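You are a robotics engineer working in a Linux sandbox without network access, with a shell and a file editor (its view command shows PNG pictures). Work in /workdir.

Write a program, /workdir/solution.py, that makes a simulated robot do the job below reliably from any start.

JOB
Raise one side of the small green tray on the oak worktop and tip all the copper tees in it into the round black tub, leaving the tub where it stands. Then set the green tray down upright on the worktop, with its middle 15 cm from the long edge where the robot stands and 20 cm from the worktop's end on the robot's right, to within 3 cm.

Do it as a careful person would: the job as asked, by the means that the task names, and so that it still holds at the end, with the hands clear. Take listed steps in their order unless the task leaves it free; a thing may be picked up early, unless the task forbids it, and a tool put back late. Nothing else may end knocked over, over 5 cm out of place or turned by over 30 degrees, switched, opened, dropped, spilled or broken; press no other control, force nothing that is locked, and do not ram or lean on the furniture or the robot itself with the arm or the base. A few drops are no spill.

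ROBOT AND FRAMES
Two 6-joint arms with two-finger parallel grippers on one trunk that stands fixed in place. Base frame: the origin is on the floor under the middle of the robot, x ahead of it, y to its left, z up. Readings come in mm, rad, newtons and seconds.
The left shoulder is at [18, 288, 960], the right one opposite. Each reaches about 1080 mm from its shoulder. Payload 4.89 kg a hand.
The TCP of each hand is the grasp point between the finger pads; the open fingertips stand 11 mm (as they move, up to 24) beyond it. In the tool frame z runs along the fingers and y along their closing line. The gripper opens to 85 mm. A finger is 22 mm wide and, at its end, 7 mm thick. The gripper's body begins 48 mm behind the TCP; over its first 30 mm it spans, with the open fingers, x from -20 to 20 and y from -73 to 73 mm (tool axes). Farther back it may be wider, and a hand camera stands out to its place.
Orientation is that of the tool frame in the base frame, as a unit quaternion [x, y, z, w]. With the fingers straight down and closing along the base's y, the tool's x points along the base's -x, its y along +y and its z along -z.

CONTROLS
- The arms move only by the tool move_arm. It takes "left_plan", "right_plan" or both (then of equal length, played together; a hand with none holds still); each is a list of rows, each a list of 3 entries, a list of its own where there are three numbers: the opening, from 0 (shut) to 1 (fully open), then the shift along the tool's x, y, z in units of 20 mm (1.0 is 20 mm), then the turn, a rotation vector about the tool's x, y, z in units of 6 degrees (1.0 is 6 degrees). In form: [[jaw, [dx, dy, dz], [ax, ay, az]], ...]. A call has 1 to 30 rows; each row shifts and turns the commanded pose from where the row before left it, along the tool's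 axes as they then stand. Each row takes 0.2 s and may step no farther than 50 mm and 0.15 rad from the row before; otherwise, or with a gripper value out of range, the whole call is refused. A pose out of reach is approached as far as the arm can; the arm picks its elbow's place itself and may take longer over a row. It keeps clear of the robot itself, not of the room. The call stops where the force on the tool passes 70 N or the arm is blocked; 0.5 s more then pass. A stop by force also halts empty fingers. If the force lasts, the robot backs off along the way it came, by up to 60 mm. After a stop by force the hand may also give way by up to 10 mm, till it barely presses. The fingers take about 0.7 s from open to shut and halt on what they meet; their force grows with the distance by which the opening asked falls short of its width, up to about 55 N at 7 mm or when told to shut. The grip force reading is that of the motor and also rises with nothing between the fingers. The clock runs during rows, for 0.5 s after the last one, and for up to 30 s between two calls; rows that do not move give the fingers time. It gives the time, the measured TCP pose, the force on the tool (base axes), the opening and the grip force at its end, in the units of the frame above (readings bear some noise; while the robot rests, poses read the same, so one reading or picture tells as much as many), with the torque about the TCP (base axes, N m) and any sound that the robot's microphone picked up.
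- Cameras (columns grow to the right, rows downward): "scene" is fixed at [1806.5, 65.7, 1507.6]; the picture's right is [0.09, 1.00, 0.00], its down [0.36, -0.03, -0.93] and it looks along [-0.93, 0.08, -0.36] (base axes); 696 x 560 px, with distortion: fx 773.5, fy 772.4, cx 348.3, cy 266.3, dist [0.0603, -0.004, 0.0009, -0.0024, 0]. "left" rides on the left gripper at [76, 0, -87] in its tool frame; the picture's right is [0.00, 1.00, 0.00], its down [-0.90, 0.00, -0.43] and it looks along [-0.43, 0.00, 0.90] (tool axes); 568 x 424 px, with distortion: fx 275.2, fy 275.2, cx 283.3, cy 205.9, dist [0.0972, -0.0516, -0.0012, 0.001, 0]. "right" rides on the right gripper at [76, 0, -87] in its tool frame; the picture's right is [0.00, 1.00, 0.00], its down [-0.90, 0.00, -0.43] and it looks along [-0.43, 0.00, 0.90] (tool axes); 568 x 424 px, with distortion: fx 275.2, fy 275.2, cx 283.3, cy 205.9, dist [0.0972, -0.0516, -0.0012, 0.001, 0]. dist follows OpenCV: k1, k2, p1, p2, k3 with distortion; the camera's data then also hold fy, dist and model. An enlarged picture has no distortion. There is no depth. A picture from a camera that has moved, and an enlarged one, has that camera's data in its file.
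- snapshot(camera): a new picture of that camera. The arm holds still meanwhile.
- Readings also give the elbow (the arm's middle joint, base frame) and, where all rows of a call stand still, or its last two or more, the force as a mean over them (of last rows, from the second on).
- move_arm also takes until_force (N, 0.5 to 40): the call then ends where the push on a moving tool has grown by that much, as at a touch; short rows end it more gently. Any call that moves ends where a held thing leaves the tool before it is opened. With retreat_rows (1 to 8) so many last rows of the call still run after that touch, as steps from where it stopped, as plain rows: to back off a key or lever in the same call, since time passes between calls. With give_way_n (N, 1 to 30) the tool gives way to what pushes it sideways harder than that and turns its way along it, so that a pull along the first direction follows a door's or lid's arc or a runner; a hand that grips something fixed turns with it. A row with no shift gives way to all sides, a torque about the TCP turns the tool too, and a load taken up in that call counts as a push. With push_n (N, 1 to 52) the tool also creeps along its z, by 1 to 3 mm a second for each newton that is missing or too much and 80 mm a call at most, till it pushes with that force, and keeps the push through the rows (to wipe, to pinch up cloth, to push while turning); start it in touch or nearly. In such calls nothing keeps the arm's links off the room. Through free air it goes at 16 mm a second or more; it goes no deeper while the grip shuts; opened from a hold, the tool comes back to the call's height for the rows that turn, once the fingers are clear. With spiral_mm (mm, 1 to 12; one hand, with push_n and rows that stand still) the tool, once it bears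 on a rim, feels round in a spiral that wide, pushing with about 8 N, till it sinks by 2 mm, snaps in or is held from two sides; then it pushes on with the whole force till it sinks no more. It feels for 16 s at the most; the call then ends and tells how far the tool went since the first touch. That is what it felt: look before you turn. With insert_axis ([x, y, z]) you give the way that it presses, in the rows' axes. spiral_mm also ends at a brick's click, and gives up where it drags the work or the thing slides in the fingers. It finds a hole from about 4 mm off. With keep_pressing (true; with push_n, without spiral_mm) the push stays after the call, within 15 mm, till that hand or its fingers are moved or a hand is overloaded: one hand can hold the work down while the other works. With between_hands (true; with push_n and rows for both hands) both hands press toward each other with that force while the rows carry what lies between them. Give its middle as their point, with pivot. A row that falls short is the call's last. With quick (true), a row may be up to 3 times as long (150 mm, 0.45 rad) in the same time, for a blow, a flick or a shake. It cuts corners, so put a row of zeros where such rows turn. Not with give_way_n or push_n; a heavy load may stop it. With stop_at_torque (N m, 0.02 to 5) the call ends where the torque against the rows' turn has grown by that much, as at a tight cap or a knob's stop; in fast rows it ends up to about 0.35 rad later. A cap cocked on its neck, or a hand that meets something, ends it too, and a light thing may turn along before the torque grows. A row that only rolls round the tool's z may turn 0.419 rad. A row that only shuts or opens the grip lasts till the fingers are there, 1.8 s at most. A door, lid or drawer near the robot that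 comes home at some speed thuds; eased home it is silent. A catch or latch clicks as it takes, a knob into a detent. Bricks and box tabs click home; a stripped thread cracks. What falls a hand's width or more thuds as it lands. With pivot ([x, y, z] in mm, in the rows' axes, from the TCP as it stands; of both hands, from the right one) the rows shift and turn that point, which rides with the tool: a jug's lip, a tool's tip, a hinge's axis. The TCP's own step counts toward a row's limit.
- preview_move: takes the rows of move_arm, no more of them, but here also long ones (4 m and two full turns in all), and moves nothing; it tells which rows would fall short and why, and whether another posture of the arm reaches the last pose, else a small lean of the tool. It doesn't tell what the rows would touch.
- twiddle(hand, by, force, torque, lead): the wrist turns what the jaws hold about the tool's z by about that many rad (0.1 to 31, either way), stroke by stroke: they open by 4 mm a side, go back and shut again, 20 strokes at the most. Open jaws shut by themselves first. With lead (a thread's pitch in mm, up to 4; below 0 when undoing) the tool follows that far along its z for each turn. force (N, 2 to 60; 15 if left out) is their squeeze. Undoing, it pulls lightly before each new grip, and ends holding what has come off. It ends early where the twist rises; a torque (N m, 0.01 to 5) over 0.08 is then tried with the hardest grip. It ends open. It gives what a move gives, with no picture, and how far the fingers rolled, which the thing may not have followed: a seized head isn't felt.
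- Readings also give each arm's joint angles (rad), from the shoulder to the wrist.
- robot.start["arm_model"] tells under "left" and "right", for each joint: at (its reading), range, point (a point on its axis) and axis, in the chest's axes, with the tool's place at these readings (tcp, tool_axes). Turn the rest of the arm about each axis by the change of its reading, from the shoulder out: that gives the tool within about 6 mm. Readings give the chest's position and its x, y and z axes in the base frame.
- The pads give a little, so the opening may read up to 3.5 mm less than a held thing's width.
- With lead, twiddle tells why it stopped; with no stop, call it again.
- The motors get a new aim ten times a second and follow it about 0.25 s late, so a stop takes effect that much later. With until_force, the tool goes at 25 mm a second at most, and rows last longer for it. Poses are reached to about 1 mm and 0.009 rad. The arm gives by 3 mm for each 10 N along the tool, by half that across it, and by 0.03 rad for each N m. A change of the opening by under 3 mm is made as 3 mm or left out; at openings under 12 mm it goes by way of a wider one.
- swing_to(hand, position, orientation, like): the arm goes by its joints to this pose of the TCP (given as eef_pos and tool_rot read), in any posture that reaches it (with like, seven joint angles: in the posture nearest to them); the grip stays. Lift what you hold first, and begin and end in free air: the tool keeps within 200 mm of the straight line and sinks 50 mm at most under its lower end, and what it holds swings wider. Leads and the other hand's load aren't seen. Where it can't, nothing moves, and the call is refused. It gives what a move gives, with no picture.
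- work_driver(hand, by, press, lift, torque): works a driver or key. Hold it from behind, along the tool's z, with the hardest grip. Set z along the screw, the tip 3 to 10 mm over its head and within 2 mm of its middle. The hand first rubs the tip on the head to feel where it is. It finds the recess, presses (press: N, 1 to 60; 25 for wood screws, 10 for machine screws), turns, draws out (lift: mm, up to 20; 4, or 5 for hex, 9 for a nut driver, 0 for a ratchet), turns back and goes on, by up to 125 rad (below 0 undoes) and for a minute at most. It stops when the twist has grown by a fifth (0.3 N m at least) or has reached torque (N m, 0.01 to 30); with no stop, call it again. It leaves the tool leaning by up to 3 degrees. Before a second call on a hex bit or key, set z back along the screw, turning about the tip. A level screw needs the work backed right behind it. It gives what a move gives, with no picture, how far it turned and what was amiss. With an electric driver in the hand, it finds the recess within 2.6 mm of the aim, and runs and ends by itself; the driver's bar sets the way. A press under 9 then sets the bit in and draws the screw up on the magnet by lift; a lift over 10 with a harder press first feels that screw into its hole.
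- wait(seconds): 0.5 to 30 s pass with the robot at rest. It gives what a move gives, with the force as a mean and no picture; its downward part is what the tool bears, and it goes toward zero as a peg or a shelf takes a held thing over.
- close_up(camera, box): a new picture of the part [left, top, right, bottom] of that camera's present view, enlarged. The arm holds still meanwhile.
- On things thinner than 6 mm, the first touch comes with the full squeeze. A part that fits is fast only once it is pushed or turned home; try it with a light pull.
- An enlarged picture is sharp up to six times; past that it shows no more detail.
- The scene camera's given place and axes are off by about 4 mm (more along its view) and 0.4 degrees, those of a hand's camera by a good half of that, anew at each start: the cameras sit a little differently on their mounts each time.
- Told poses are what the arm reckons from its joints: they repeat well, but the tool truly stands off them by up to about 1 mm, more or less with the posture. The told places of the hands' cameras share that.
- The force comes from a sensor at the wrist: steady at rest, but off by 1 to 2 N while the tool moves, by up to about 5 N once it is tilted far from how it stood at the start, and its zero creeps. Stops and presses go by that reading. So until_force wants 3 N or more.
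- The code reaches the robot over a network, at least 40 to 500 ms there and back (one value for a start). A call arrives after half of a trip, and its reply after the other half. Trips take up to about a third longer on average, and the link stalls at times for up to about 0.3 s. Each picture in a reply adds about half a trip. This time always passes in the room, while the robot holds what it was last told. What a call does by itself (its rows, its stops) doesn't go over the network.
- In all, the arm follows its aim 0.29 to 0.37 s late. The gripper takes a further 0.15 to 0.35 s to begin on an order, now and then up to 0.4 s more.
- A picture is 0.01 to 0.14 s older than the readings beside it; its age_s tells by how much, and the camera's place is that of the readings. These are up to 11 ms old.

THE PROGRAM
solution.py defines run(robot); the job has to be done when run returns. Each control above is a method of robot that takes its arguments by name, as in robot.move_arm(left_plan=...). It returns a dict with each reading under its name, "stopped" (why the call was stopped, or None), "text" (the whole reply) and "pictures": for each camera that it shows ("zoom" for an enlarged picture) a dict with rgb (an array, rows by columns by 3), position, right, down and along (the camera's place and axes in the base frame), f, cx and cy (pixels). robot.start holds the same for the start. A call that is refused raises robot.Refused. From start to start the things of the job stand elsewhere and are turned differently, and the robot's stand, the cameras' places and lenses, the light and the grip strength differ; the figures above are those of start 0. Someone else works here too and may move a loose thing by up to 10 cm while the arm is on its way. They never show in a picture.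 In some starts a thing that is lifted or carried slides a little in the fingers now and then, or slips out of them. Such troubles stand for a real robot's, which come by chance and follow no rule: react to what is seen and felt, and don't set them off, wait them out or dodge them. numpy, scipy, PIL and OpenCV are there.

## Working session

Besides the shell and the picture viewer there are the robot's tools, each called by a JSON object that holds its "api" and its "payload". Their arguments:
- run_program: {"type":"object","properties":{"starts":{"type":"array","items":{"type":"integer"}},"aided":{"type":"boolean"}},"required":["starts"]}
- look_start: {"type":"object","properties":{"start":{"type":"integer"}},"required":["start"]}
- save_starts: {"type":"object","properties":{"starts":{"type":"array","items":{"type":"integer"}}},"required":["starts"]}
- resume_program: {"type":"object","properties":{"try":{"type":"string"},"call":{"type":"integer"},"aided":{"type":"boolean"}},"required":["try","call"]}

Start 0 reads:
t: 0.0
left_eef_pos: [447.9, 155.8, 1206.7]
left_tool_rot: [0.0, 1.0, -0.001, 0.0]
left_contact_force: [0.0, 0.0, 0.0]
left_torque: [0.0, 0.0, 0.0]
left_opening: 85.1
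left_finger_force: 0.1
left_joint angles: [0.307, -0.087, 0.0, 1.491, 1.403, 1.569, 0.309]
left_elbow: [22.8, 425.0, 1383.1]
right_eef_pos: [367.9, -124.0, 1300.4]
right_tool_rot: [0.001, 1.0, 0.0, 0.001]
right_contact_force: [0.0, 0.0, 0.0]
right_torque: [0.0, 0.0, 0.0]
right_opening: 85.1
right_finger_force: 0.0
right_joint angles: [0.447, -0.124, 0.0, 1.272, 1.15, 1.573, 0.449]
right_elbow: [10.0, -435.9, 1382.1]
chest position: [0.2, -0.1, 960.0]
chest axes: [[1.0, 0.0, 0.0], [0.0, 1.0, 0.0], [0.0, 0.0, 1.0]]
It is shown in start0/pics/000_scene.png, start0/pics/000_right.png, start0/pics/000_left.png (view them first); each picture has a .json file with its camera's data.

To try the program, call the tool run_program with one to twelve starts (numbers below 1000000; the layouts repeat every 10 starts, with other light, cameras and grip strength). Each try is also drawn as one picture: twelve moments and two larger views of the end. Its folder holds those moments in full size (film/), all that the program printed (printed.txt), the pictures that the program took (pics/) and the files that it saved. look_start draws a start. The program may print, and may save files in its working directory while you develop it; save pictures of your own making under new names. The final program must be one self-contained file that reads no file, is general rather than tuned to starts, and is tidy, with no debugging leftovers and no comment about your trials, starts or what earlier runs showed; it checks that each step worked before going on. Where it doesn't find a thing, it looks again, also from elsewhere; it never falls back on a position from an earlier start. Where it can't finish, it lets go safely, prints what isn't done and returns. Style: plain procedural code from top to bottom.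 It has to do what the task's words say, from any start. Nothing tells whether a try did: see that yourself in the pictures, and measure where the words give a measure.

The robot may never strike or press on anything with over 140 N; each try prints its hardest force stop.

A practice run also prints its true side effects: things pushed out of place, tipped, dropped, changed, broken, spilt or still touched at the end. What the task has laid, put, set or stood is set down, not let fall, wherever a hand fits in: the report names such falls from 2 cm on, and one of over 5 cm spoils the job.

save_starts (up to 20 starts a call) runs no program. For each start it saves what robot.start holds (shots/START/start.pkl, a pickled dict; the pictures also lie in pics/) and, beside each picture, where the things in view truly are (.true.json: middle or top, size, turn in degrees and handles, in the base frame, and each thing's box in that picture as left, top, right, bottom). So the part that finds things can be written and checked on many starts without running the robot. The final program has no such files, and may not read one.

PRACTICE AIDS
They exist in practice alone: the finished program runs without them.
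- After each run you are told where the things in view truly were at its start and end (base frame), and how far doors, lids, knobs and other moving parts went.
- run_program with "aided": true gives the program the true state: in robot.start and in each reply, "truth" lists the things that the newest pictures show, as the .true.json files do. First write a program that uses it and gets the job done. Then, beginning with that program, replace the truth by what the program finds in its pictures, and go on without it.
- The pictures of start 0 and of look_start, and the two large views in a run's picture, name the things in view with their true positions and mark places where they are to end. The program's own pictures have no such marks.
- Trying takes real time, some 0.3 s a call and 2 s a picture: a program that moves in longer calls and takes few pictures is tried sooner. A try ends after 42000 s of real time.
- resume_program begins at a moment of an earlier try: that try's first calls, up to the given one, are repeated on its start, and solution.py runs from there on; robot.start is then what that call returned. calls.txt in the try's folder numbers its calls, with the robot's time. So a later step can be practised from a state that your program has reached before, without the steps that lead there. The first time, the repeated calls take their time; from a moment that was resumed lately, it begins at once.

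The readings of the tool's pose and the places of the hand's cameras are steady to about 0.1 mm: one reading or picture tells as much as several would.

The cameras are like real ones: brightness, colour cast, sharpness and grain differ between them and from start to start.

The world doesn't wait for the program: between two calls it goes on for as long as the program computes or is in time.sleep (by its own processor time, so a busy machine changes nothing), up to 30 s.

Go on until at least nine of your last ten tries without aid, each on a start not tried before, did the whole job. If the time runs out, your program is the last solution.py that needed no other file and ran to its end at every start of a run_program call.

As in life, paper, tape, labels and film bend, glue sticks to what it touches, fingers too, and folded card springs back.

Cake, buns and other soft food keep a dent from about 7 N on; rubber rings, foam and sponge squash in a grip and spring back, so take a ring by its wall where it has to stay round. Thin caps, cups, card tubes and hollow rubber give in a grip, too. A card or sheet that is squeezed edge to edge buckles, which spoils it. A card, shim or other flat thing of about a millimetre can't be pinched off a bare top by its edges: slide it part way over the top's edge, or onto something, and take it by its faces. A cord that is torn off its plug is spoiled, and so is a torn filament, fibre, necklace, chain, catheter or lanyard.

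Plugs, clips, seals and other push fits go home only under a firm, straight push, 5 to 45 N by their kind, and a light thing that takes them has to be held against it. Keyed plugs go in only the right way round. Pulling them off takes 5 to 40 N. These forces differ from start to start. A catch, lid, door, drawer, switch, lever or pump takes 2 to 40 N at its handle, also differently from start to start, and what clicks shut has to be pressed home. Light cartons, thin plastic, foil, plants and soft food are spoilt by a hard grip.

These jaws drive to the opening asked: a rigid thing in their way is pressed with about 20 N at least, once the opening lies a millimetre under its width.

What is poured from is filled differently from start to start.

```bash
cd /workdir; ls -laR . | head -50; cat start0/pics/*.json; nproc; python3 -c "import cv2, scipy, numpy; print(cv2.__version__, scipy.__version__, numpy.__version__)"
```

```text
.:
total 16
drwxr-xr-x  4 agent agent 4096 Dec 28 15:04 .
drwxr-xr-x 22 root  root  4096 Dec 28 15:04 ..
drwxr-xr-x  2 agent agent 4096 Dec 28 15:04 pics
drwxr-xr-x  3 agent agent 4096 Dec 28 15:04 start0

./pics:
total 8
drwxr-xr-x 2 agent agent 4096 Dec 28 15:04 .
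drwxr-xr-x 4 agent agent 4096 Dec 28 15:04 ..

./start0:
total 12
drwxr-xr-x 3 agent agent 4096 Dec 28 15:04 .
drwxr-xr-x 4 agent agent 4096 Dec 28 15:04 ..
drwxr-xr-x 2 agent agent 4096 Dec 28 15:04 pics

./start0/pics:
total 1308
drwxr-xr-x 2 agent agent   4096 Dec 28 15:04 .
drwxr-xr-x 3 agent agent   4096 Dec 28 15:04 ..
-rw-r--r-- 1 agent agent    272 Jan  1  1970 000_left.json
-rw-r--r-- 1 agent agent 335351 Jan  1  1970 000_left.png
-rw-r--r-- 1 agent agent    270 Jan  1  1970 000_right.json
-rw-r--r-- 1 agent agent 365184 Jan  1  1970 000_right.png
-rw-r--r-- 1 agent agent    273 Jan  1  1970 000_scene.json
-rw-r--r-- 1 agent agent 613015 Jan  1  1970 000_scene.png
{"position": [372.0, 155.1, 1293.6], "right": [-0.001, 1.0, -0.0007], "down": [0.9028, 0.0012, 0.4302], "along": [0.4302, -0.0002, -0.9028], "f": 275.2, "cx": 283.3, "cy": 205.9, "fy": 275.2, "dist": [0.0972, -0.0516, -0.0012, 0.001, 0], "model": "radial", "age_s": 0.044}{"position": [291.9, -124.1, 1387.9], "right": [0.0004, 1.0, 0.0], "down": [0.9025, -0.0004, 0.4308], "along": [0.4308, -0.0001, -0.9025], "f": 275.2, "cx": 283.3, "cy": 205.9, "fy": 275.2, "dist": [0.0972, -0.0516, -0.0012, 0.001, 0], "model": "radial", "age_s": 0.042}{"position": [1806.5, 65.7, 1507.6], "right": [0.0872, 0.9962, 0.0], "down": [0.3602, -0.0315, -0.9323], "along": [-0.9288, 0.0813, -0.3616], "f": 773.5, "cx": 348.3, "cy": 266.3, "fy": 772.4, "dist": [0.0603, -0.004, 0.0009, -0.0024, 0], "model": "radial", "age_s": 0.102}2
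4.12.0 1.16.1 2.3.5
```

View /workdir/start0/pics/000_scene.png

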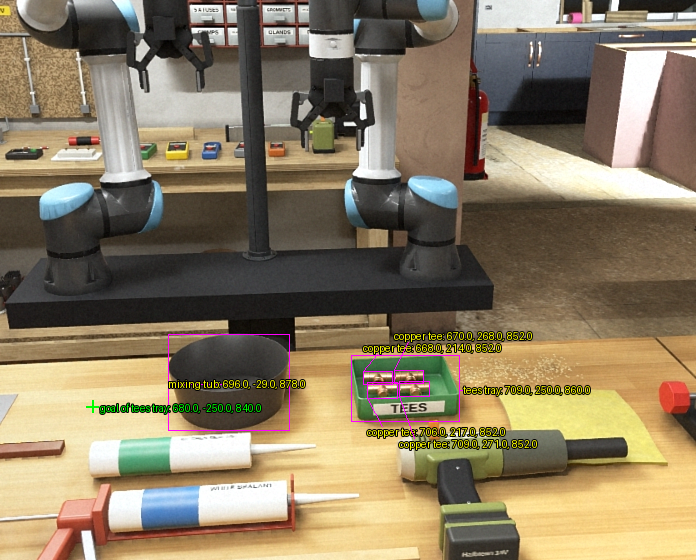

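View /workdir/start0/pics/000_right.png

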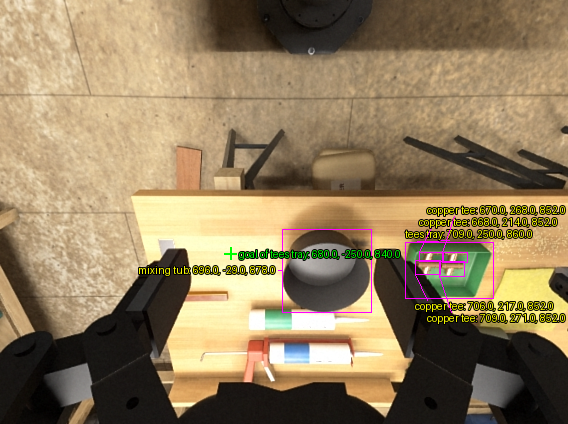

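View /workdir/start0/pics/000_left.png

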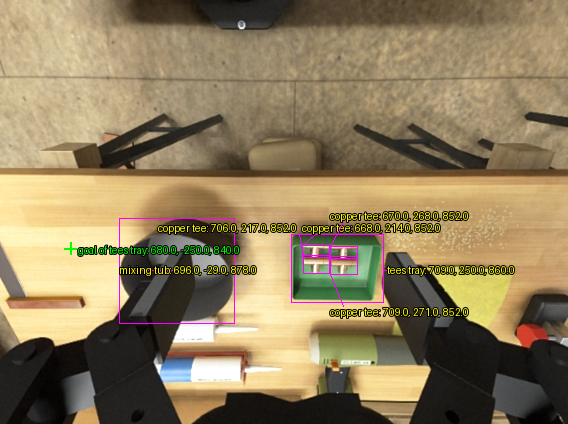

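{"api": "save_starts", "payload": {"starts": [0,1,2,3,4,5,6,7,8,9,10,11,12,13,14,15,16,17,18,19]}}

```text
shots/0: start.pkl, pics/000_scene.true.json, pics/000_right.true.json, pics/000_left.true.json
shots/1: start.pkl, pics/000_scene.true.json, pics/000_right.true.json, pics/000_left.true.json
shots/2: start.pkl, pics/000_scene.true.json, pics/000_right.true.json, pics/000_left.true.json
shots/3: start.pkl, pics/000_scene.true.json, pics/000_right.true.json, pics/000_left.true.json
shots/4: start.pkl, pics/000_scene.true.json, pics/000_right.true.json, pics/000_left.true.json
shots/5: start.pkl, pics/000_scene.true.json, pics/000_right.true.json, pics/000_left.true.json
shots/6: start.pkl, pics/000_scene.true.json, pics/000_right.true.json, pics/000_left.true.json
shots/7: start.pkl, pics/000_scene.true.json, pics/000_right.true.json, pics/000_left.true.json
shots/8: start.pkl, pics/000_scene.true.json, pics/000_right.true.json, pics/000_left.true.json
shots/9: start.pkl, pics/000_scene.true.json, pics/000_right.true.json, pics/000_left.true.json
shots/10: start.pkl, pics/000_scene.true.json, pics/000_right.true.json, pics/000_left.true.json
shots/11: start.pkl, pics/000_scene.true.json, pics/000_right.true.json, pics/000_left.true.json
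shots/12: start.pkl, pics/000_scene.true.json, pics/000_right.true.json, pics/000_left.true.json
shots/13: start.pkl, pics/000_scene.true.json, pics/000_right.true.json, pics/000_left.true.json
shots/14: start.pkl, pics/000_scene.true.json, pics/000_right.true.json, pics/000_left.true.json
shots/15: start.pkl, pics/000_scene.true.json, pics/000_right.true.json, pics/000_left.true.json
shots/16: start.pkl, pics/000_scene.true.json, pics/000_right.true.json, pics/000_left.true.json
shots/17: start.pkl, pics/000_scene.true.json, pics/000_right.true.json, pics/000_left.true.json
shots/18: start.pkl, pics/000_scene.true.json, pics/000_right.true.json, pics/000_left.true.json
shots/19: start.pkl, pics/000_scene.true.json, pics/000_right.true.json, pics/000_left.true.json
```

```bash
cd /workdir; ls shots/0 shots/0/pics; cat shots/0/pics/000_scene.true.json; echo; python3 -c "
import pickle
s=pickle.load(open('shots/0/start.pkl','rb'))
for k,v in s.items():
    if k=='pictures':
        for c,p in v.items(): print(c,{a:(b if a!='rgb' else b.shape) for a,b in p.items()})
    else: print(k,repr(v))
"
```

```text
shots/0:
pics
start.pkl

shots/0/pics:
000_left.json
000_left.png
000_left.true.json
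000_right.json
000_right.png
000_right.true.json
000_scene.json
000_scene.png
000_scene.true.json
{"time_s": 0.0, "things": [{"name": "tees tray", "centre": [709.0, 250.0, 860.0], "size": [160.0, 130.0, 40.0], "yaw": 90.0, "tilt": 0, "foot_top_z": [840.0, 880.0], "box": [351, 355, 459, 421]}, {"name": "mixing tub", "centre": [696.0, -29.0, 878.0], "size": [190.0, 185.0, 75.0], "yaw": 79.0, "tilt": 0, "foot_top_z": [840.0, 915.0], "box": [168, 334, 289, 430]}, {"name": "copper tee", "centre": [668.0, 214.0, 852.0], "size": [48.0, 32.0, 19.0], "yaw": 86.0, "tilt": 0, "foot_top_z": [842.0, 861.0], "box": [363, 371, 392, 384]}, {"name": "copper tee", "centre": [706.0, 217.0, 852.0], "size": [48.0, 32.0, 19.0], "yaw": 90.0, "tilt": 0, "foot_top_z": [842.0, 861.0], "box": [367, 382, 397, 398]}, {"name": "copper tee", "centre": [670.0, 268.0, 852.0], "size": [48.0, 32.0, 19.0], "yaw": 91.0, "tilt": 0, "foot_top_z": [842.0, 861.0], "box": [394, 370, 423, 383]}, {"name": "copper tee", "centre": [709.0, 271.0, 852.0], "size": [48.0, 32.0, 19.0], "yaw": 90.0, "tilt": 0, "foot_top_z": [842.0, 861.0], "box": [399, 381, 429, 396]}, {"name": "oak worktop", "top": [830.0, 150.0, 840.0], "size": [1100.0, 560.0], "yaw": 90.0}]}
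stopped None
text 't: 0.0\nleft_eef_pos: [447.9, 155.8, 1206.7]\nleft_tool_rot: [0.0, 1.0, -0.001, 0.0]\nleft_contact_force: [0.0, 0.0, 0.0]\nleft_torque: [0.0, 0.0, 0.0]\nleft_opening: 85.1\nleft_finger_force: 0.1\nleft_joint angles: [0.307, -0.087, 0.0, 1.491, 1.403, 1.569, 0.309]\nleft_elbow: [22.8, 425.0, 1383.1]\nright_eef_pos: [367.9, -124.0, 1300.4]\nright_tool_rot: [0.001, 1.0, 0.0, 0.001]\nright_contact_force: [0.0, 0.0, 0.0]\nright_torque: [0.0, 0.0, 0.0]\nright_opening: 85.1\nright_finger_force: 0.0\nright_joint angles: [0.447, -0.124, 0.0, 1.272, 1.15, 1.573, 0.449]\nright_elbow: [10.0, -435.9, 1382.1]\nchest position: [0.2, -0.1, 960.0]\nchest axes: [[1.0, 0.0, 0.0], [0.0, 1.0, 0.0], [0.0, 0.0, 1.0]]'
t 0.0
left_eef_pos [447.9, 155.8, 1206.7]
left_tool_rot [0.0, 1.0, -0.001, 0.0]
left_contact_force [0.0, 0.0, 0.0]
left_torque [0.0, 0.0, 0.0]
left_opening 85.1
left_finger_force 0.1
left_joint angles [0.307, -0.087, 0.0, 1.491, 1.403, 1.569, 0.309]
left_elbow [22.8, 425.0, 1383.1]
right_eef_pos [367.9, -124.0, 1300.4]
right_tool_rot [0.001, 1.0, 0.0, 0.001]
right_contact_force [0.0, 0.0, 0.0]
right_torque [0.0, 0.0, 0.0]
right_opening 85.1
right_finger_force 0.0
right_joint angles [0.447, -0.124, 0.0, 1.272, 1.15, 1.573, 0.449]
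right_elbow [10.0, -435.9, 1382.1]
chest position [0.2, -0.1, 960.0]
chest axes [[1.0, 0.0, 0.0], [0.0, 1.0, 0.0], [0.0, 0.0, 1.0]]
scene {'position': array([1806.5,   65.7, 1507.6]), 'right': array([0.0872, 0.9962, 0.    ]), 'down': array([ 0.3602, -0.0315, -0.9323]), 'along': array([-0.9288,  0.0813, -0.3616]), 'f': 773.5, 'cx': 348.3, 'cy': 266.3, 'fy': 772.4, 'dist': array([ 0.0603, -0.004 ,  0.0009, -0.0024,  0.    ]), 'model': 'radial', 'age_s': 0.102, 'rgb': (560, 696, 3)}
right {'position': array([ 291.9, -124.1, 1387.9]), 'right': array([4.e-04, 1.e+00, 0.e+00]), 'down': array([ 9.025e-01, -4.000e-04,  4.308e-01]), 'along': array([ 4.308e-01, -1.000e-04, -9.025e-01]), 'f': 275.2, 'cx': 283.3, 'cy': 205.9, 'fy': 275.2, 'dist': array([ 0.0972, -0.0516, -0.0012,  0.001 ,  0.    ]), 'model': 'radial', 'age_s': 0.042, 'rgb': (424, 568, 3)}
left {'position': array([ 372. ,  155.1, 1293.6]), 'right': array([-1.e-03,  1.e+00, -7.e-04]), 'down': array([0.9028, 0.0012, 0.4302]), 'along': array([ 4.302e-01, -2.000e-04, -9.028e-01]), 'f': 275.2, 'cx': 283.3, 'cy': 205.9, 'fy': 275.2, 'dist': array([ 0.0972, -0.0516, -0.0012,  0.001 ,  0.    ]), 'model': 'radial', 'age_s': 0.044, 'rgb': (424, 568, 3)}
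arm_model {'left': {'at': [0.30788, -0.08744, 0.0, 1.49069, 1.40394, 1.56975, 0.3084], 'range': [[-2.96706, 2.96706], [-1.65806, 1.95477], [0.0, 0.0], [0.03491, 2.86234], [-1.15192, 4.76475], [-2.96706, 2.96706], [-3.05433, 3.05433]], 'point': [[60.0, 420.0, 0.0], [18.2, 288.5, 0.0], [18.2, 288.5, 0.0], [22.5, 424.6, 423.4], [390.9, 307.4, 488.7], [352.4, 186.4, 488.7], [447.7, 156.0, 388.8]], 'axis': [[0.0, 0.0, -1.0], [0.3031, 0.953, 0.0], [0.0, 0.0, 0.0], [0.3031, 0.953, 0.0], [-0.3031, -0.953, 0.0], [0.953, -0.3031, 0.0007], [-0.0004, 0.0012, 1.0]], 'slides': [False, False, False, False, False, False, False], 'tcp': [447.8, 155.8, 246.8], 'tool_axes': [[-1.0, -0.0005, -0.0004], [-0.0005, 1.0, -0.0012], [0.0004, -0.0012, -1.0]]}, 'right': {'at': [0.44733, -0.12339, 0.0, 1.27235, 1.15035, 1.57202, 0.44838], 'range': [[-2.96706, 2.96706], [-1.65806, 1.95477], [0.0, 0.0], [0.03491, 2.86234], [-1.15192, 4.76475], [-2.96706, 2.96706], [-3.05433, 3.05433]], 'point': [[60.0, -420.0, 0.0], [0.3, -295.6, 0.0], [0.3, -295.6, 0.0], [9.8, -436.3, 421.8], [332.3, -281.6, 582.3], [277.3, -167.1, 582.3], [367.7, -123.9, 482.4]], 'axis': [[0.0, 0.0, 1.0], [-0.4326, 0.9016, 0.0], [0.0, 0.0, 0.0], [-0.4326, 0.9016, 0.0], [0.4326, -0.9016, 0.0], [-0.9016, -0.4326, -0.0013], [0.0017, -0.0006, -1.0]], 'slides': [False, False, False, False, False, False, False], 'tcp': [367.9, -124.0, 340.3], 'tool_axes': [[-1.0, 0.0011, -0.0017], [0.0011, 1.0, -0.0006], [0.0017, -0.0006, -1.0]]}}
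```

```bash
cd /workdir; cat > summ.py <<'E'
import json,pickle,sys
for s in map(int,sys.argv[1:]):
    st=pickle.load(open(f'shots/{s}/start.pkl','rb'))
    th={}
    for c in ('scene','left','right'):
        for t in json.load(open(f'shots/{s}/pics/000_{c}.true.json'))['things']:
            th[(t['name'],tuple(t.get('centre',t.get('top'))))]=t
    print('==',s,'L',st['left_eef_pos'],'R',st['right_eef_pos'],'cam',st['pictures']['scene']['position'],st['pictures']['scene']['f'],st['pictures']['scene']['rgb'].shape,st['pictures']['left']['f'],st['pictures']['left']['rgb'].shape, st['chest position'])
    n=0
    for (k,c),t in th.items():
        if k=='copper tee': n+=1; sz=t['size']; continue
        print('   ',k,c,t['size'],t['yaw'])
    print('    tees',n,sz)
E
python3 summ.py $(seq 0 19)
python3 -c "
from PIL import Image
for cam in ('scene','left','right'):
  for g in (0,1):
    ims=[Image.open(f'shots/{s}/pics/000_{cam}.png').convert('RGB') for s in range(g*6,g*6+6)]
    w=max(i.size[0] for i in ims);h=max(i.size[1] for i in ims)
    M=Image.new('RGB',(w*3,h*2))
    for i,im in enumerate(ims): M.paste(im,((i%3)*w,(i//3)*h))
    M.save(f'pics/m_{cam}{g}.png')
"
```

```text
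== 0 L [447.9, 155.8, 1206.7] R [367.9, -124.0, 1300.4] cam [1806.5   65.7 1507.6] 773.5 (560, 696, 3) 275.2 (424, 568, 3) [0.2, -0.1, 960.0]
    tees tray (709.0, 250.0, 860.0) [160.0, 130.0, 40.0] 90.0
    mixing tub (696.0, -29.0, 878.0) [190.0, 185.0, 75.0] 79.0
    oak worktop (830.0, 150.0, 840.0) [1100.0, 560.0] 90.0
    tees 4 [48.0, 32.0, 19.0]
== 1 L [408.6, 239.7, 1291.4] R [369.7, -118.5, 1248.4] cam [  16.2 1032.8 1477.8] 558.6 (560, 696, 3) 275.2 (424, 568, 3) [0.1, -0.0, 960.1]
    tees tray (576.0, 300.0, 860.0) [160.0, 130.0, 40.0] 90.0
    mixing tub (600.0, 65.0, 878.0) [190.0, 185.0, 75.0] 89.0
    oak worktop (780.0, 200.0, 840.0) [1100.0, 560.0] 90.0
    tees 4 [48.0, 32.0, 19.0]
== 2 L [456.2, 132.7, 1221.6] R [413.5, -232.9, 1287.8] cam [1650.4  643.3 1485.8] 753.2 (560, 696, 3) 275.2 (424, 568, 3) [-0.1, -0.1, 959.8]
    tees tray (620.0, 221.0, 860.0) [160.0, 130.0, 40.0] 90.0
    mixing tub (572.0, -16.0, 878.0) [190.0, 185.0, 75.0] -128.0
    oak worktop (780.0, 150.0, 840.0) [1100.0, 560.0] 90.0
    tees 4 [48.0, 32.0, 19.0]
== 3 L [362.5, 140.3, 1270.3] R [432.4, -194.7, 1266.9] cam [ 402.4 1139.2 1457.6] 551.7 (560, 696, 3) 275.2 (424, 568, 3) [-0.0, -0.0, 960.0]
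    tees tray (670.0, 150.0, 860.0) [160.0, 130.0, 40.0] 90.0
    mixing tub (648.0, -71.0, 878.0) [190.0, 185.0, 75.0] -70.0
    oak worktop (830.0, 100.0, 840.0) [1100.0, 560.0] 90.0
    tees 4 [48.0, 32.0, 19.0]
== 4 L [523.3, 199.8, 1200.0] R [428.4, -202.8, 1239.2] cam [  77.8 1054.5 1416.4] 557.3 (560, 696, 3) 275.2 (424, 568, 3) [0.0, -0.1, 959.9]
    tees tray (584.0, 250.0, 860.0) [160.0, 130.0, 40.0] 90.0
    mixing tub (583.0, -23.0, 878.0) [190.0, 185.0, 75.0] 7.0
    oak worktop (780.0, 150.0, 840.0) [1100.0, 560.0] 90.0Traceback (most recent call last):
  File "/workdir/summ.py", line 12, in <module>
    print('   ',k,c,t['size'],t['yaw'])
                    ~^^^^^^^^
KeyError: 'size'
```

View /workdir/pics/m_scene0.png

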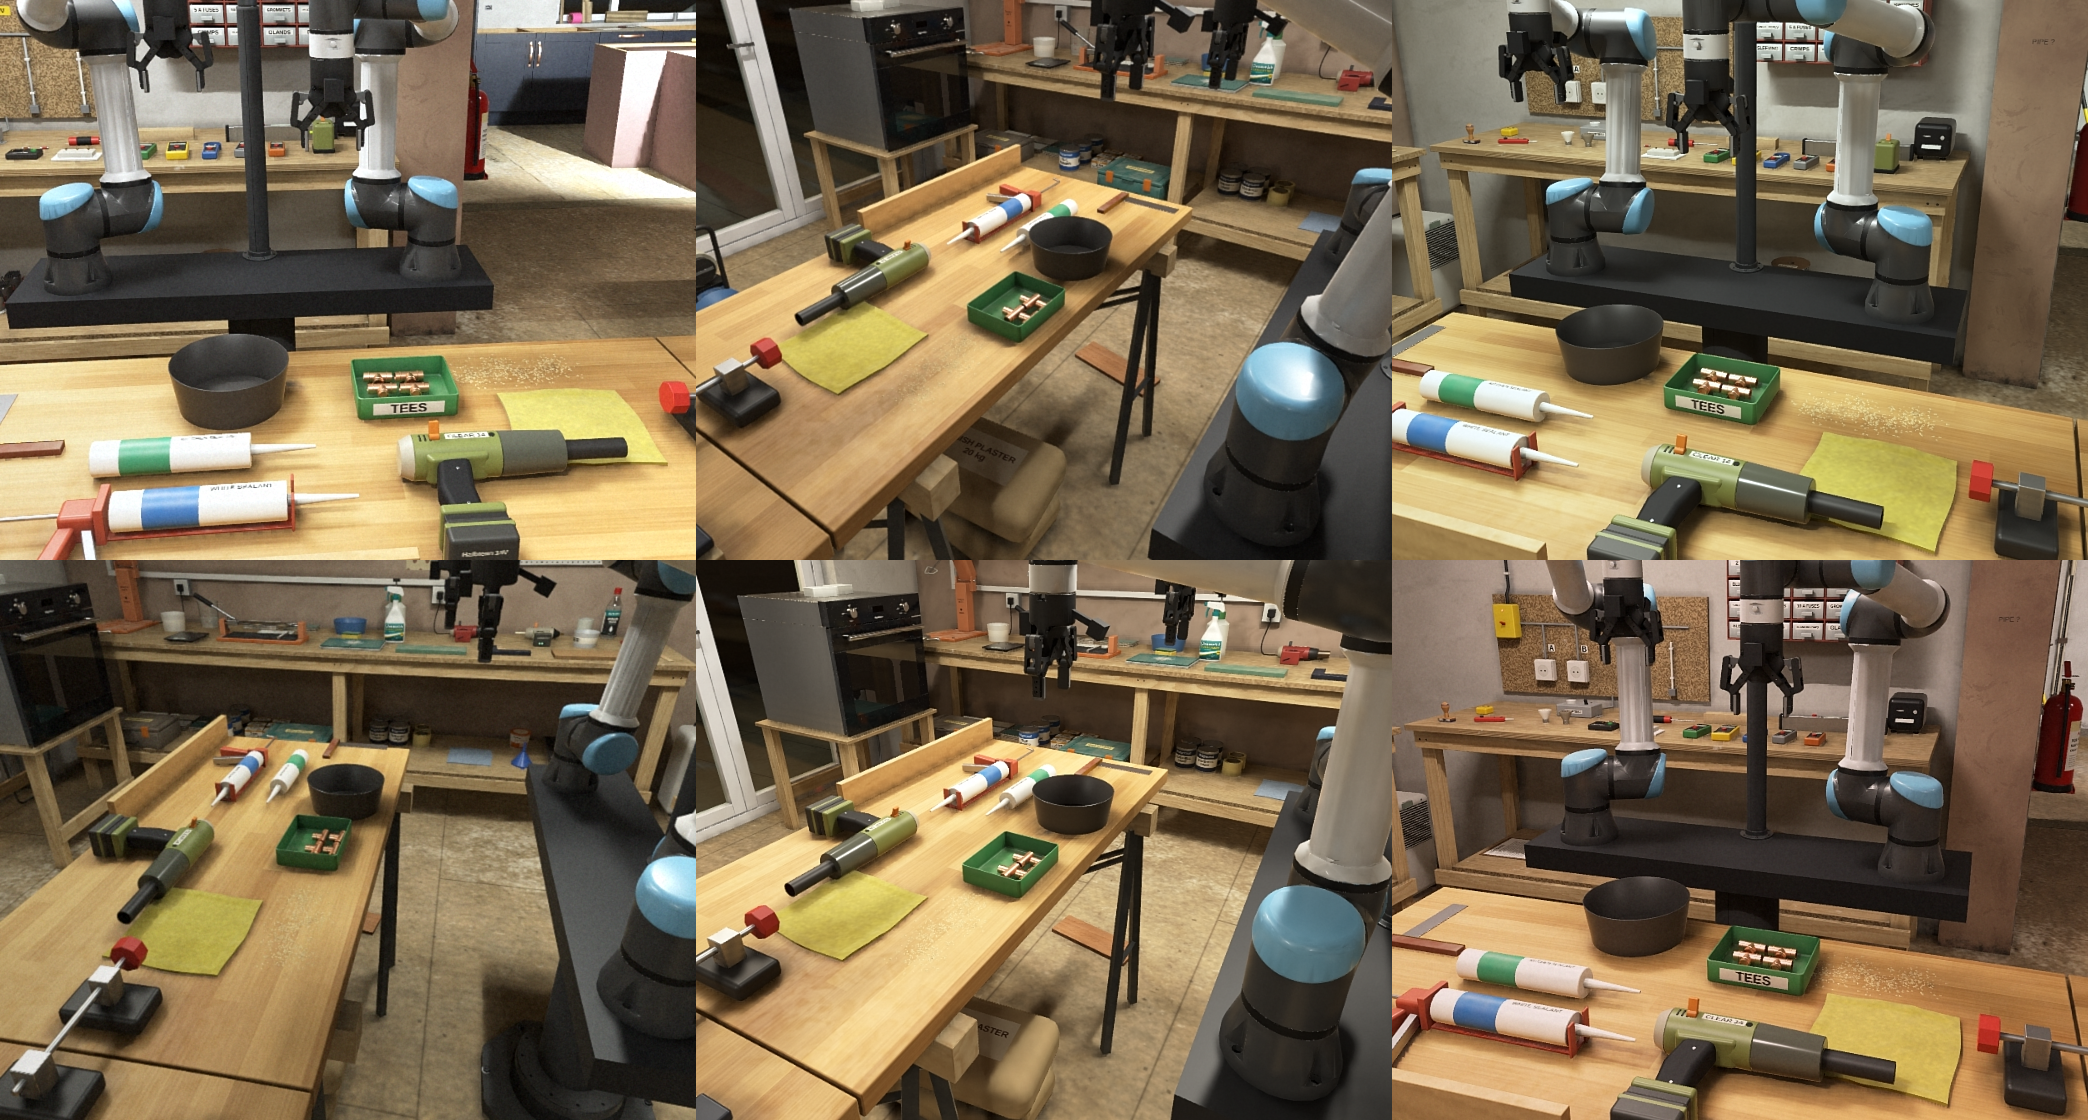

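View /workdir/pics/m_scene1.png

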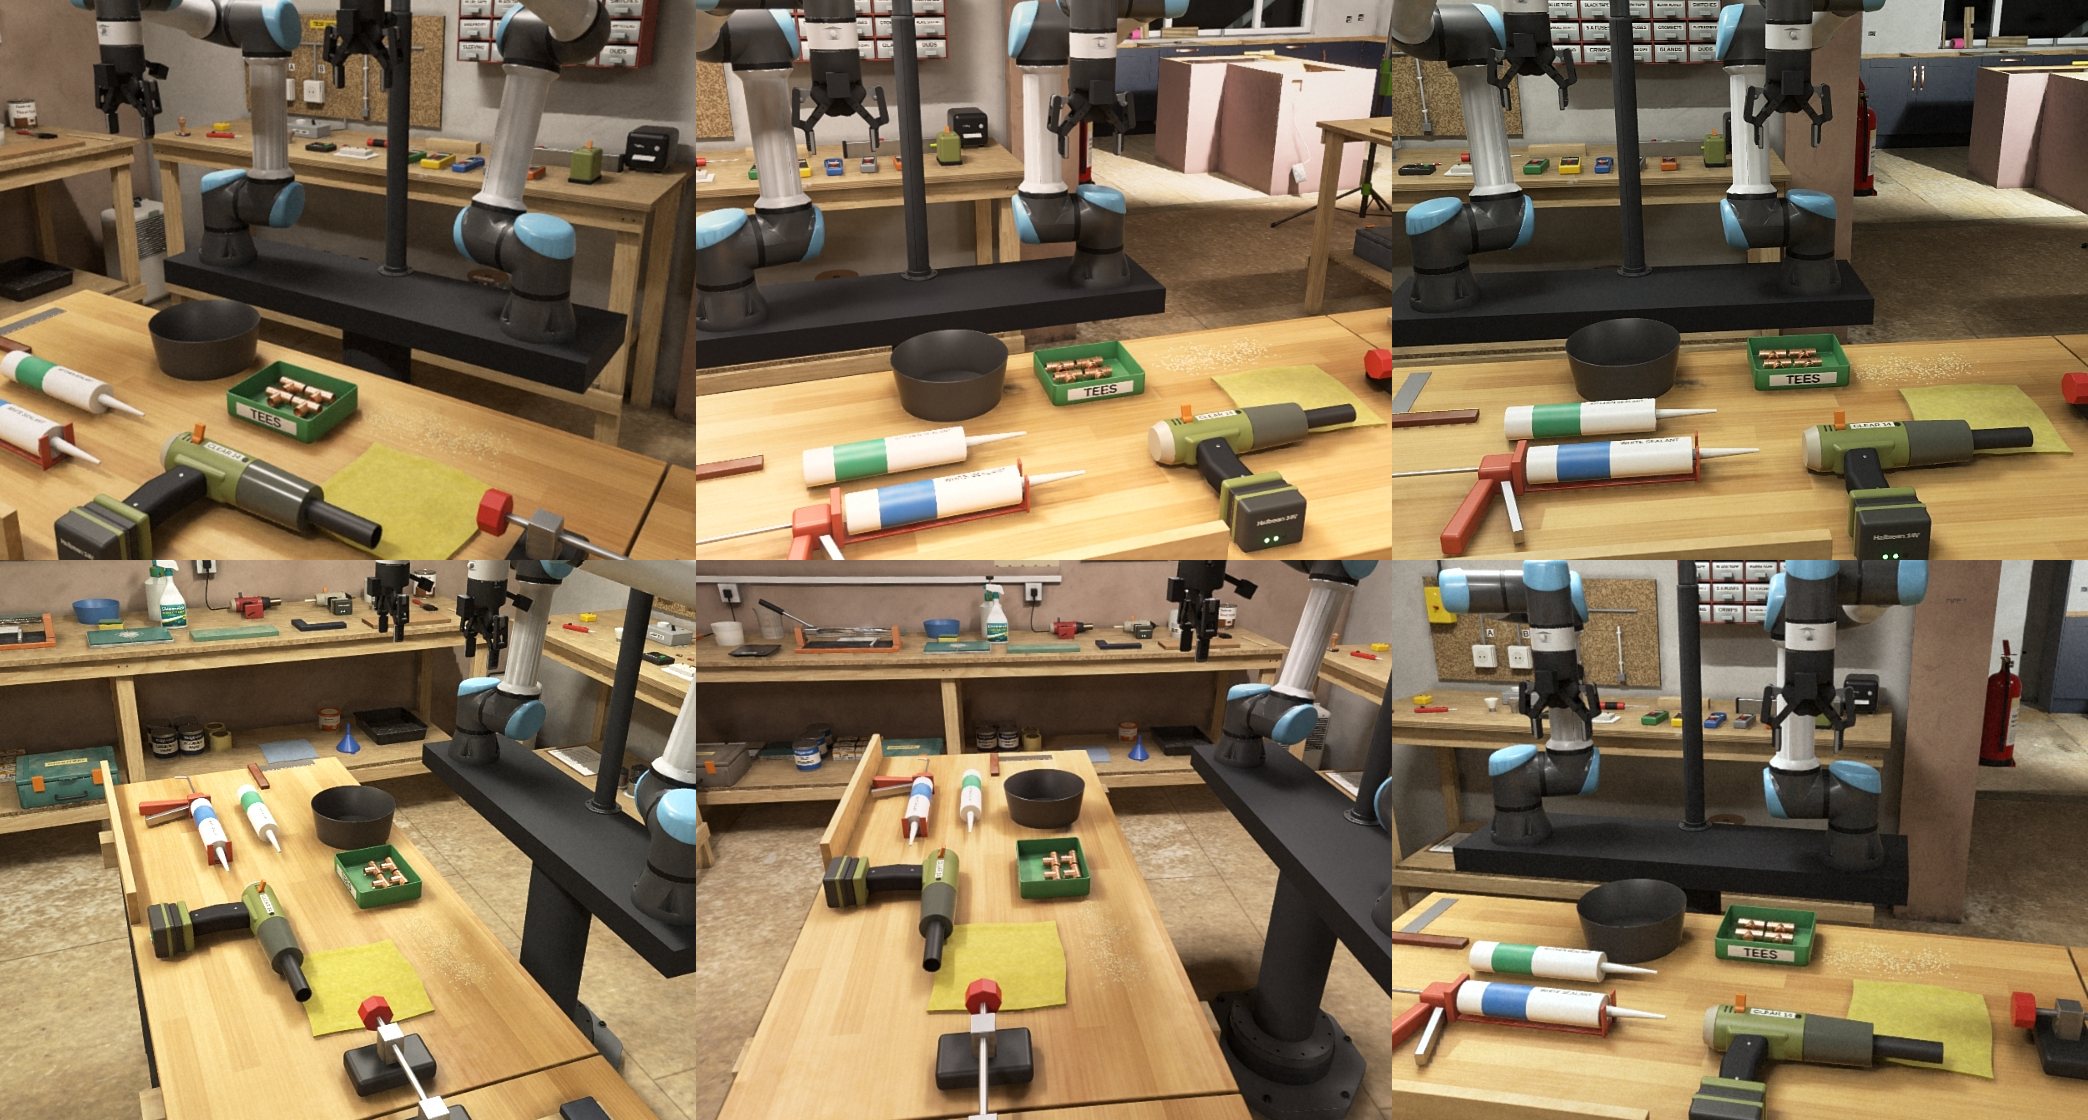

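```bash
cd /workdir; cat > summ.py <<'E'
import json,pickle,sys
for s in map(int,sys.argv[1:]):
    st=pickle.load(open(f'shots/{s}/start.pkl','rb'))
    th={}
    for c in ('scene','left','right'):
        for t in json.load(open(f'shots/{s}/pics/000_{c}.true.json'))['things']:
            th[(t['name'],tuple(t.get('centre',t.get('top',()))))]=t
    o=f"{s} L{st['left_eef_pos']} R{st['right_eef_pos']}"
    n=0
    for (k,c),t in th.items():
        if k=='copper tee': n+=1; continue
        o+=f" | {k} {[int(x) for x in c]} {t.get('size') if 'tub' not in k and 'tray' not in k and 'oak' not in k else ''} {t.get('yaw')}"
    print(o,'tees',n)
E
python3 summ.py $(seq 0 19)
```

```text
0 L[447.9, 155.8, 1206.7] R[367.9, -124.0, 1300.4] | tees tray [709, 250, 860]  90.0 | mixing tub [696, -29, 878]  79.0 | oak worktop [830, 150, 840]  90.0 tees 4
1 L[408.6, 239.7, 1291.4] R[369.7, -118.5, 1248.4] | tees tray [576, 300, 860]  90.0 | mixing tub [600, 65, 878]  89.0 | oak worktop [780, 200, 840]  90.0 tees 4
2 L[456.2, 132.7, 1221.6] R[413.5, -232.9, 1287.8] | tees tray [620, 221, 860]  90.0 | mixing tub [572, -16, 878]  -128.0 | oak worktop [780, 150, 840]  90.0 tees 4
3 L[362.5, 140.3, 1270.3] R[432.4, -194.7, 1266.9] | tees tray [670, 150, 860]  90.0 | mixing tub [648, -71, 878]  -70.0 | oak worktop [830, 100, 840]  90.0 tees 4
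4 L[523.3, 199.8, 1200.0] R[428.4, -202.8, 1239.2] | tees tray [584, 250, 860]  90.0 | mixing tub [583, -23, 878]  7.0 | oak worktop [780, 150, 840]  90.0 | hand extractor switch [864, 260, 914] None None tees 4
5 L[444.1, 166.1, 1232.5] R[365.4, -130.4, 1302.9] | tees tray [670, 240, 860]  90.0 | mixing tub [616, -14, 878]  76.0 | oak worktop [830, 100, 840]  90.0 tees 4
6 L[345.8, 175.6, 1302.6] R[516.3, -218.7, 1211.5] | tees tray [656, 250, 860]  90.0 | mixing tub [593, 12, 878]  -82.0 | oak worktop [780, 150, 840]  90.0 | try square [677, -340, 846] [150.0, 181.0, 12.0] 90.0 tees 4
7 L[508.9, 235.3, 1217.9] R[445.1, -165.0, 1233.9] | tees tray [620, 198, 860]  90.0 | mixing tub [598, -32, 878]  -82.0 | oak worktop [780, 150, 840]  90.0 tees 4
8 L[477.0, 294.6, 1225.0] R[363.1, -135.3, 1279.5] | tees tray [580, 300, 860]  90.0 | mixing tub [581, 6, 878]  -81.0 | oak worktop [780, 200, 840]  90.0 tees 4
9 L[369.6, 117.5, 1256.7] R[442.7, -169.2, 1246.7] | tees tray [620, 216, 860]  90.0 | mixing tub [589, -8, 878]  147.0 | oak worktop [780, 150, 840]  90.0 tees 4
10 L[443.5, 168.1, 1250.1] R[351.8, -162.3, 1292.9] | tees tray [709, 250, 860]  90.0 | mixing tub [696, -29, 878]  79.0 | oak worktop [830, 150, 840]  90.0 tees 4
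11 L[565.3, 360.5, 1200.9] R[463.8, -98.7, 1176.6] | tees tray [576, 300, 860]  90.0 | mixing tub [600, 65, 878]  89.0 | oak worktop [780, 200, 840]  90.0 | fresh sealant cartridge [736, -4, 864] [308.0, 48.0, 48.0] 90.0 | hand extractor switch [864, 310, 914] None None | try square [597, -290, 846] [150.0, 181.0, 12.0] 90.0 tees 4
12 L[518.8, 214.5, 1197.2] R[359.6, -147.1, 1272.7] | tees tray [620, 221, 860]  90.0 | mixing tub [572, -16, 878]  -128.0 | oak worktop [780, 150, 840]  90.0 | hand extractor switch [864, 260, 914] None None tees 4
13 L[369.5, 118.1, 1254.1] R[426.6, -206.1, 1263.9] | tees tray [670, 150, 860]  90.0 | mixing tub [648, -71, 878]  -70.0 | oak worktop [830, 100, 840]  90.0 tees 4
14 L[355.5, 154.9, 1287.1] R[499.9, -253.9, 1215.1] | tees tray [584, 250, 860]  90.0 | mixing tub [583, -23, 878]  7.0 | oak worktop [780, 150, 840]  90.0 | try square [605, -340, 846] [150.0, 181.0, 12.0] 90.0 tees 4
15 L[517.0, 216.5, 1205.3] R[508.5, -235.1, 1215.9] | tees tray [670, 240, 860]  90.0 | mixing tub [616, -14, 878]  76.0 | oak worktop [830, 100, 840]  90.0 tees 4
16 L[350.5, 167.4, 1283.1] R[368.0, -122.2, 1260.1] | tees tray [656, 250, 860]  90.0 | mixing tub [593, 12, 878]  -82.0 | oak worktop [780, 150, 840]  90.0 tees 4
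17 L[448.5, 154.1, 1231.4] R[412.9, -232.4, 1282.2] | tees tray [620, 198, 860]  90.0 | mixing tub [598, -32, 878]  -82.0 | oak worktop [780, 150, 840]  90.0 tees 4
18 L[357.3, 152.3, 1273.2] R[448.5, -154.4, 1233.5] | tees tray [580, 300, 860]  90.0 | mixing tub [581, 6, 878]  -81.0 | oak worktop [780, 200, 840]  90.0 tees 4
19 L[356.5, 153.3, 1278.7] R[445.0, -164.6, 1222.3] | tees tray [620, 216, 860]  90.0 | mixing tub [589, -8, 878]  147.0 | oak worktop [780, 150, 840]  90.0 tees 4
```

View /workdir/pics/m_right0.png

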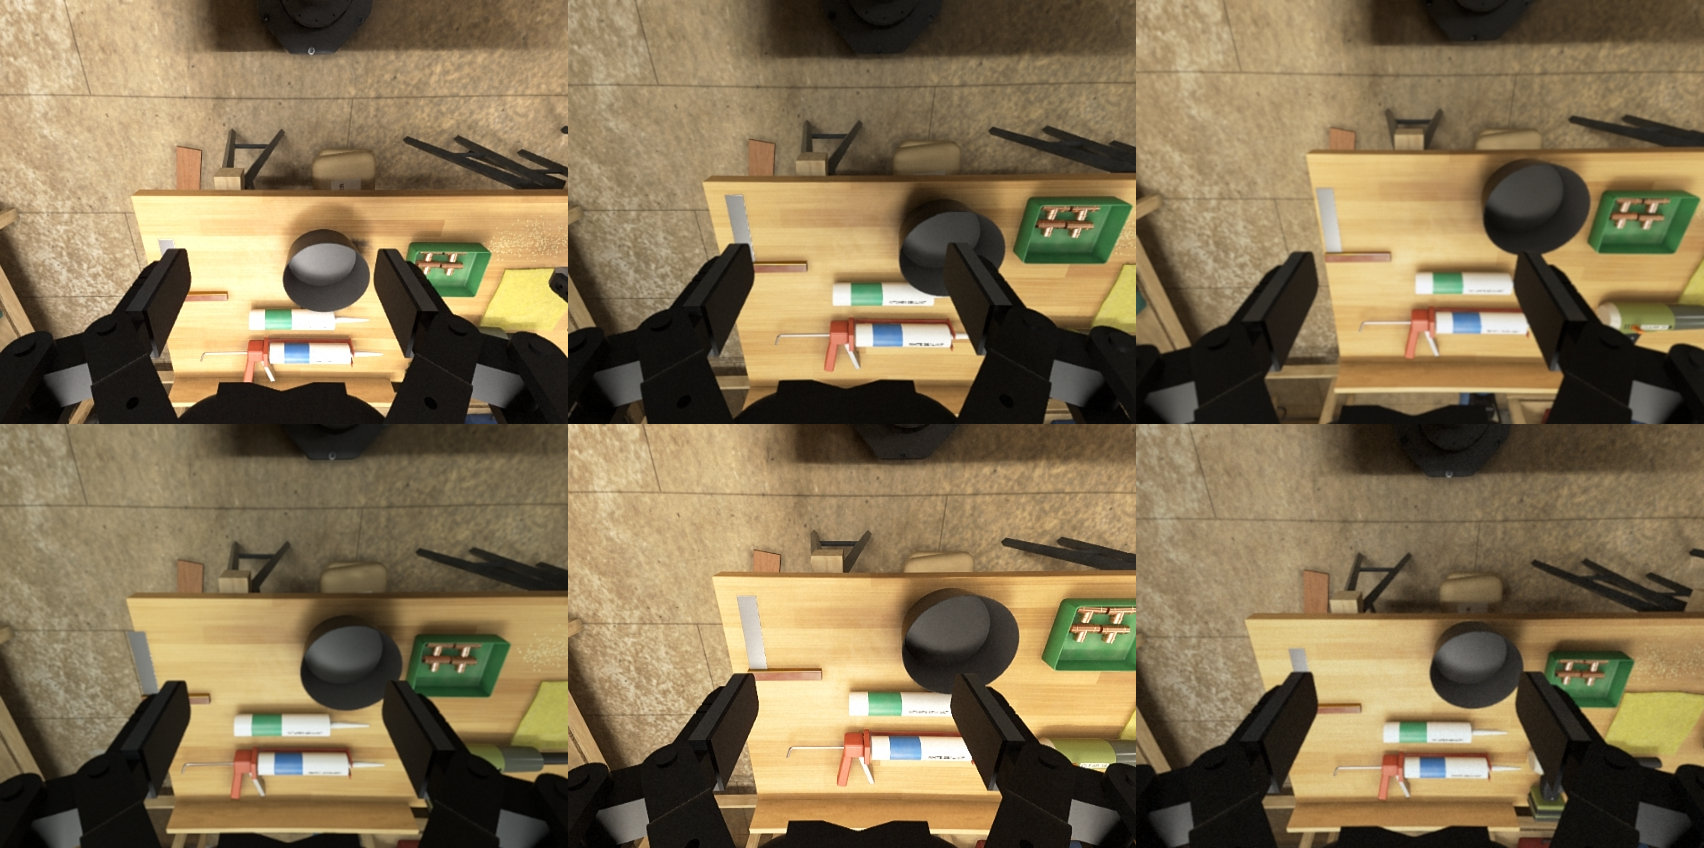

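```bash
cd /workdir; cat > dev.py <<'E'
import json,pickle,numpy as np,cv2
from PIL import Image
def load(s): return pickle.load(open(f'/workdir/shots/{s}/start.pkl','rb'))
def truth(s):
    th={}
    for c in ('scene','left','right'):
        for t in json.load(open(f'/workdir/shots/{s}/pics/000_{c}.true.json'))['things']:
            th[t['name']]=t
    return th
def loadpic(path):
    p=json.load(open(path[:-4]+'.json'))
    for k in ('position','right','down','along','dist'):
        if k in p: p[k]=np.array(p[k],float)
    p['rgb']=np.array(Image.open(path).convert('RGB'))
    return p
def project(pic,P):
    d=np.asarray(P,float)-pic['position']
    z=np.maximum(d@pic['along'],1e-6); x=d@pic['right']/z; y=d@pic['down']/z
    k1,k2,p1,p2,k3=pic.get('dist',np.zeros(5))
    r=np.minimum(x*x+y*y,2.0); g=1+k1*r+k2*r*r+k3*r**3
    u=x*g+2*p1*x*y+p2*(r+2*x*x); v=y*g+p1*(r+2*y*y)+2*p2*x*y
    return np.stack([pic['cx']+pic['f']*u,pic['cy']+pic.get('fy',pic['f'])*v],-1)
def rect(pic,x0,x1,y0,y1,z,step=1.0):
    X,Y=np.meshgrid(np.arange(x0,x1,step),np.arange(y0,y1,step),indexing='ij')
    uv=project(pic,np.stack([X,Y,np.full_like(X,z)],-1)).astype(np.float32)
    return cv2.remap(pic['rgb'],uv[...,0],uv[...,1],cv2.INTER_CUBIC)
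def mont(ims,n,path):
    h=max(i.shape[0] for i in ims); w=max(i.shape[1] for i in ims)
    M=np.zeros((h*((len(ims)+n-1)//n),w*n,3),np.uint8)
    for i,im in enumerate(ims):
        if im.ndim==2: im=np.dstack([im]*3)
        M[(i//n)*h:(i//n)*h+im.shape[0],(i%n)*w:(i%n)*w+im.shape[1]]=im
    Image.fromarray(M).save(path)
E
python3 -c "
from dev import *
ims=[]
for s in range(10):
    st=load(s); t=truth(s); c=t['oak worktop']['top']; ex,ey=c[0]-300,c[1]-600
    im=rect(st['pictures']['right'],ex-30,ex+330,ey-30,ey+370,840).copy()
    cv2.line(im,(30,0),(30,60),(255,0,255));cv2.line(im,(0,30),(60,30),(255,0,255))
    cv2.rectangle(im,(230-80,180-65),(230+80,180+65),(0,160,0)); cv2.circle(im,(230,180),30,(0,0,255))
    cv2.putText(im,str(s),(100,20),0,0.7,(255,255,255),2)
    ims.append(im)
mont(ims,5,'pics/goal.png')
"
```

```text
(no output)
```

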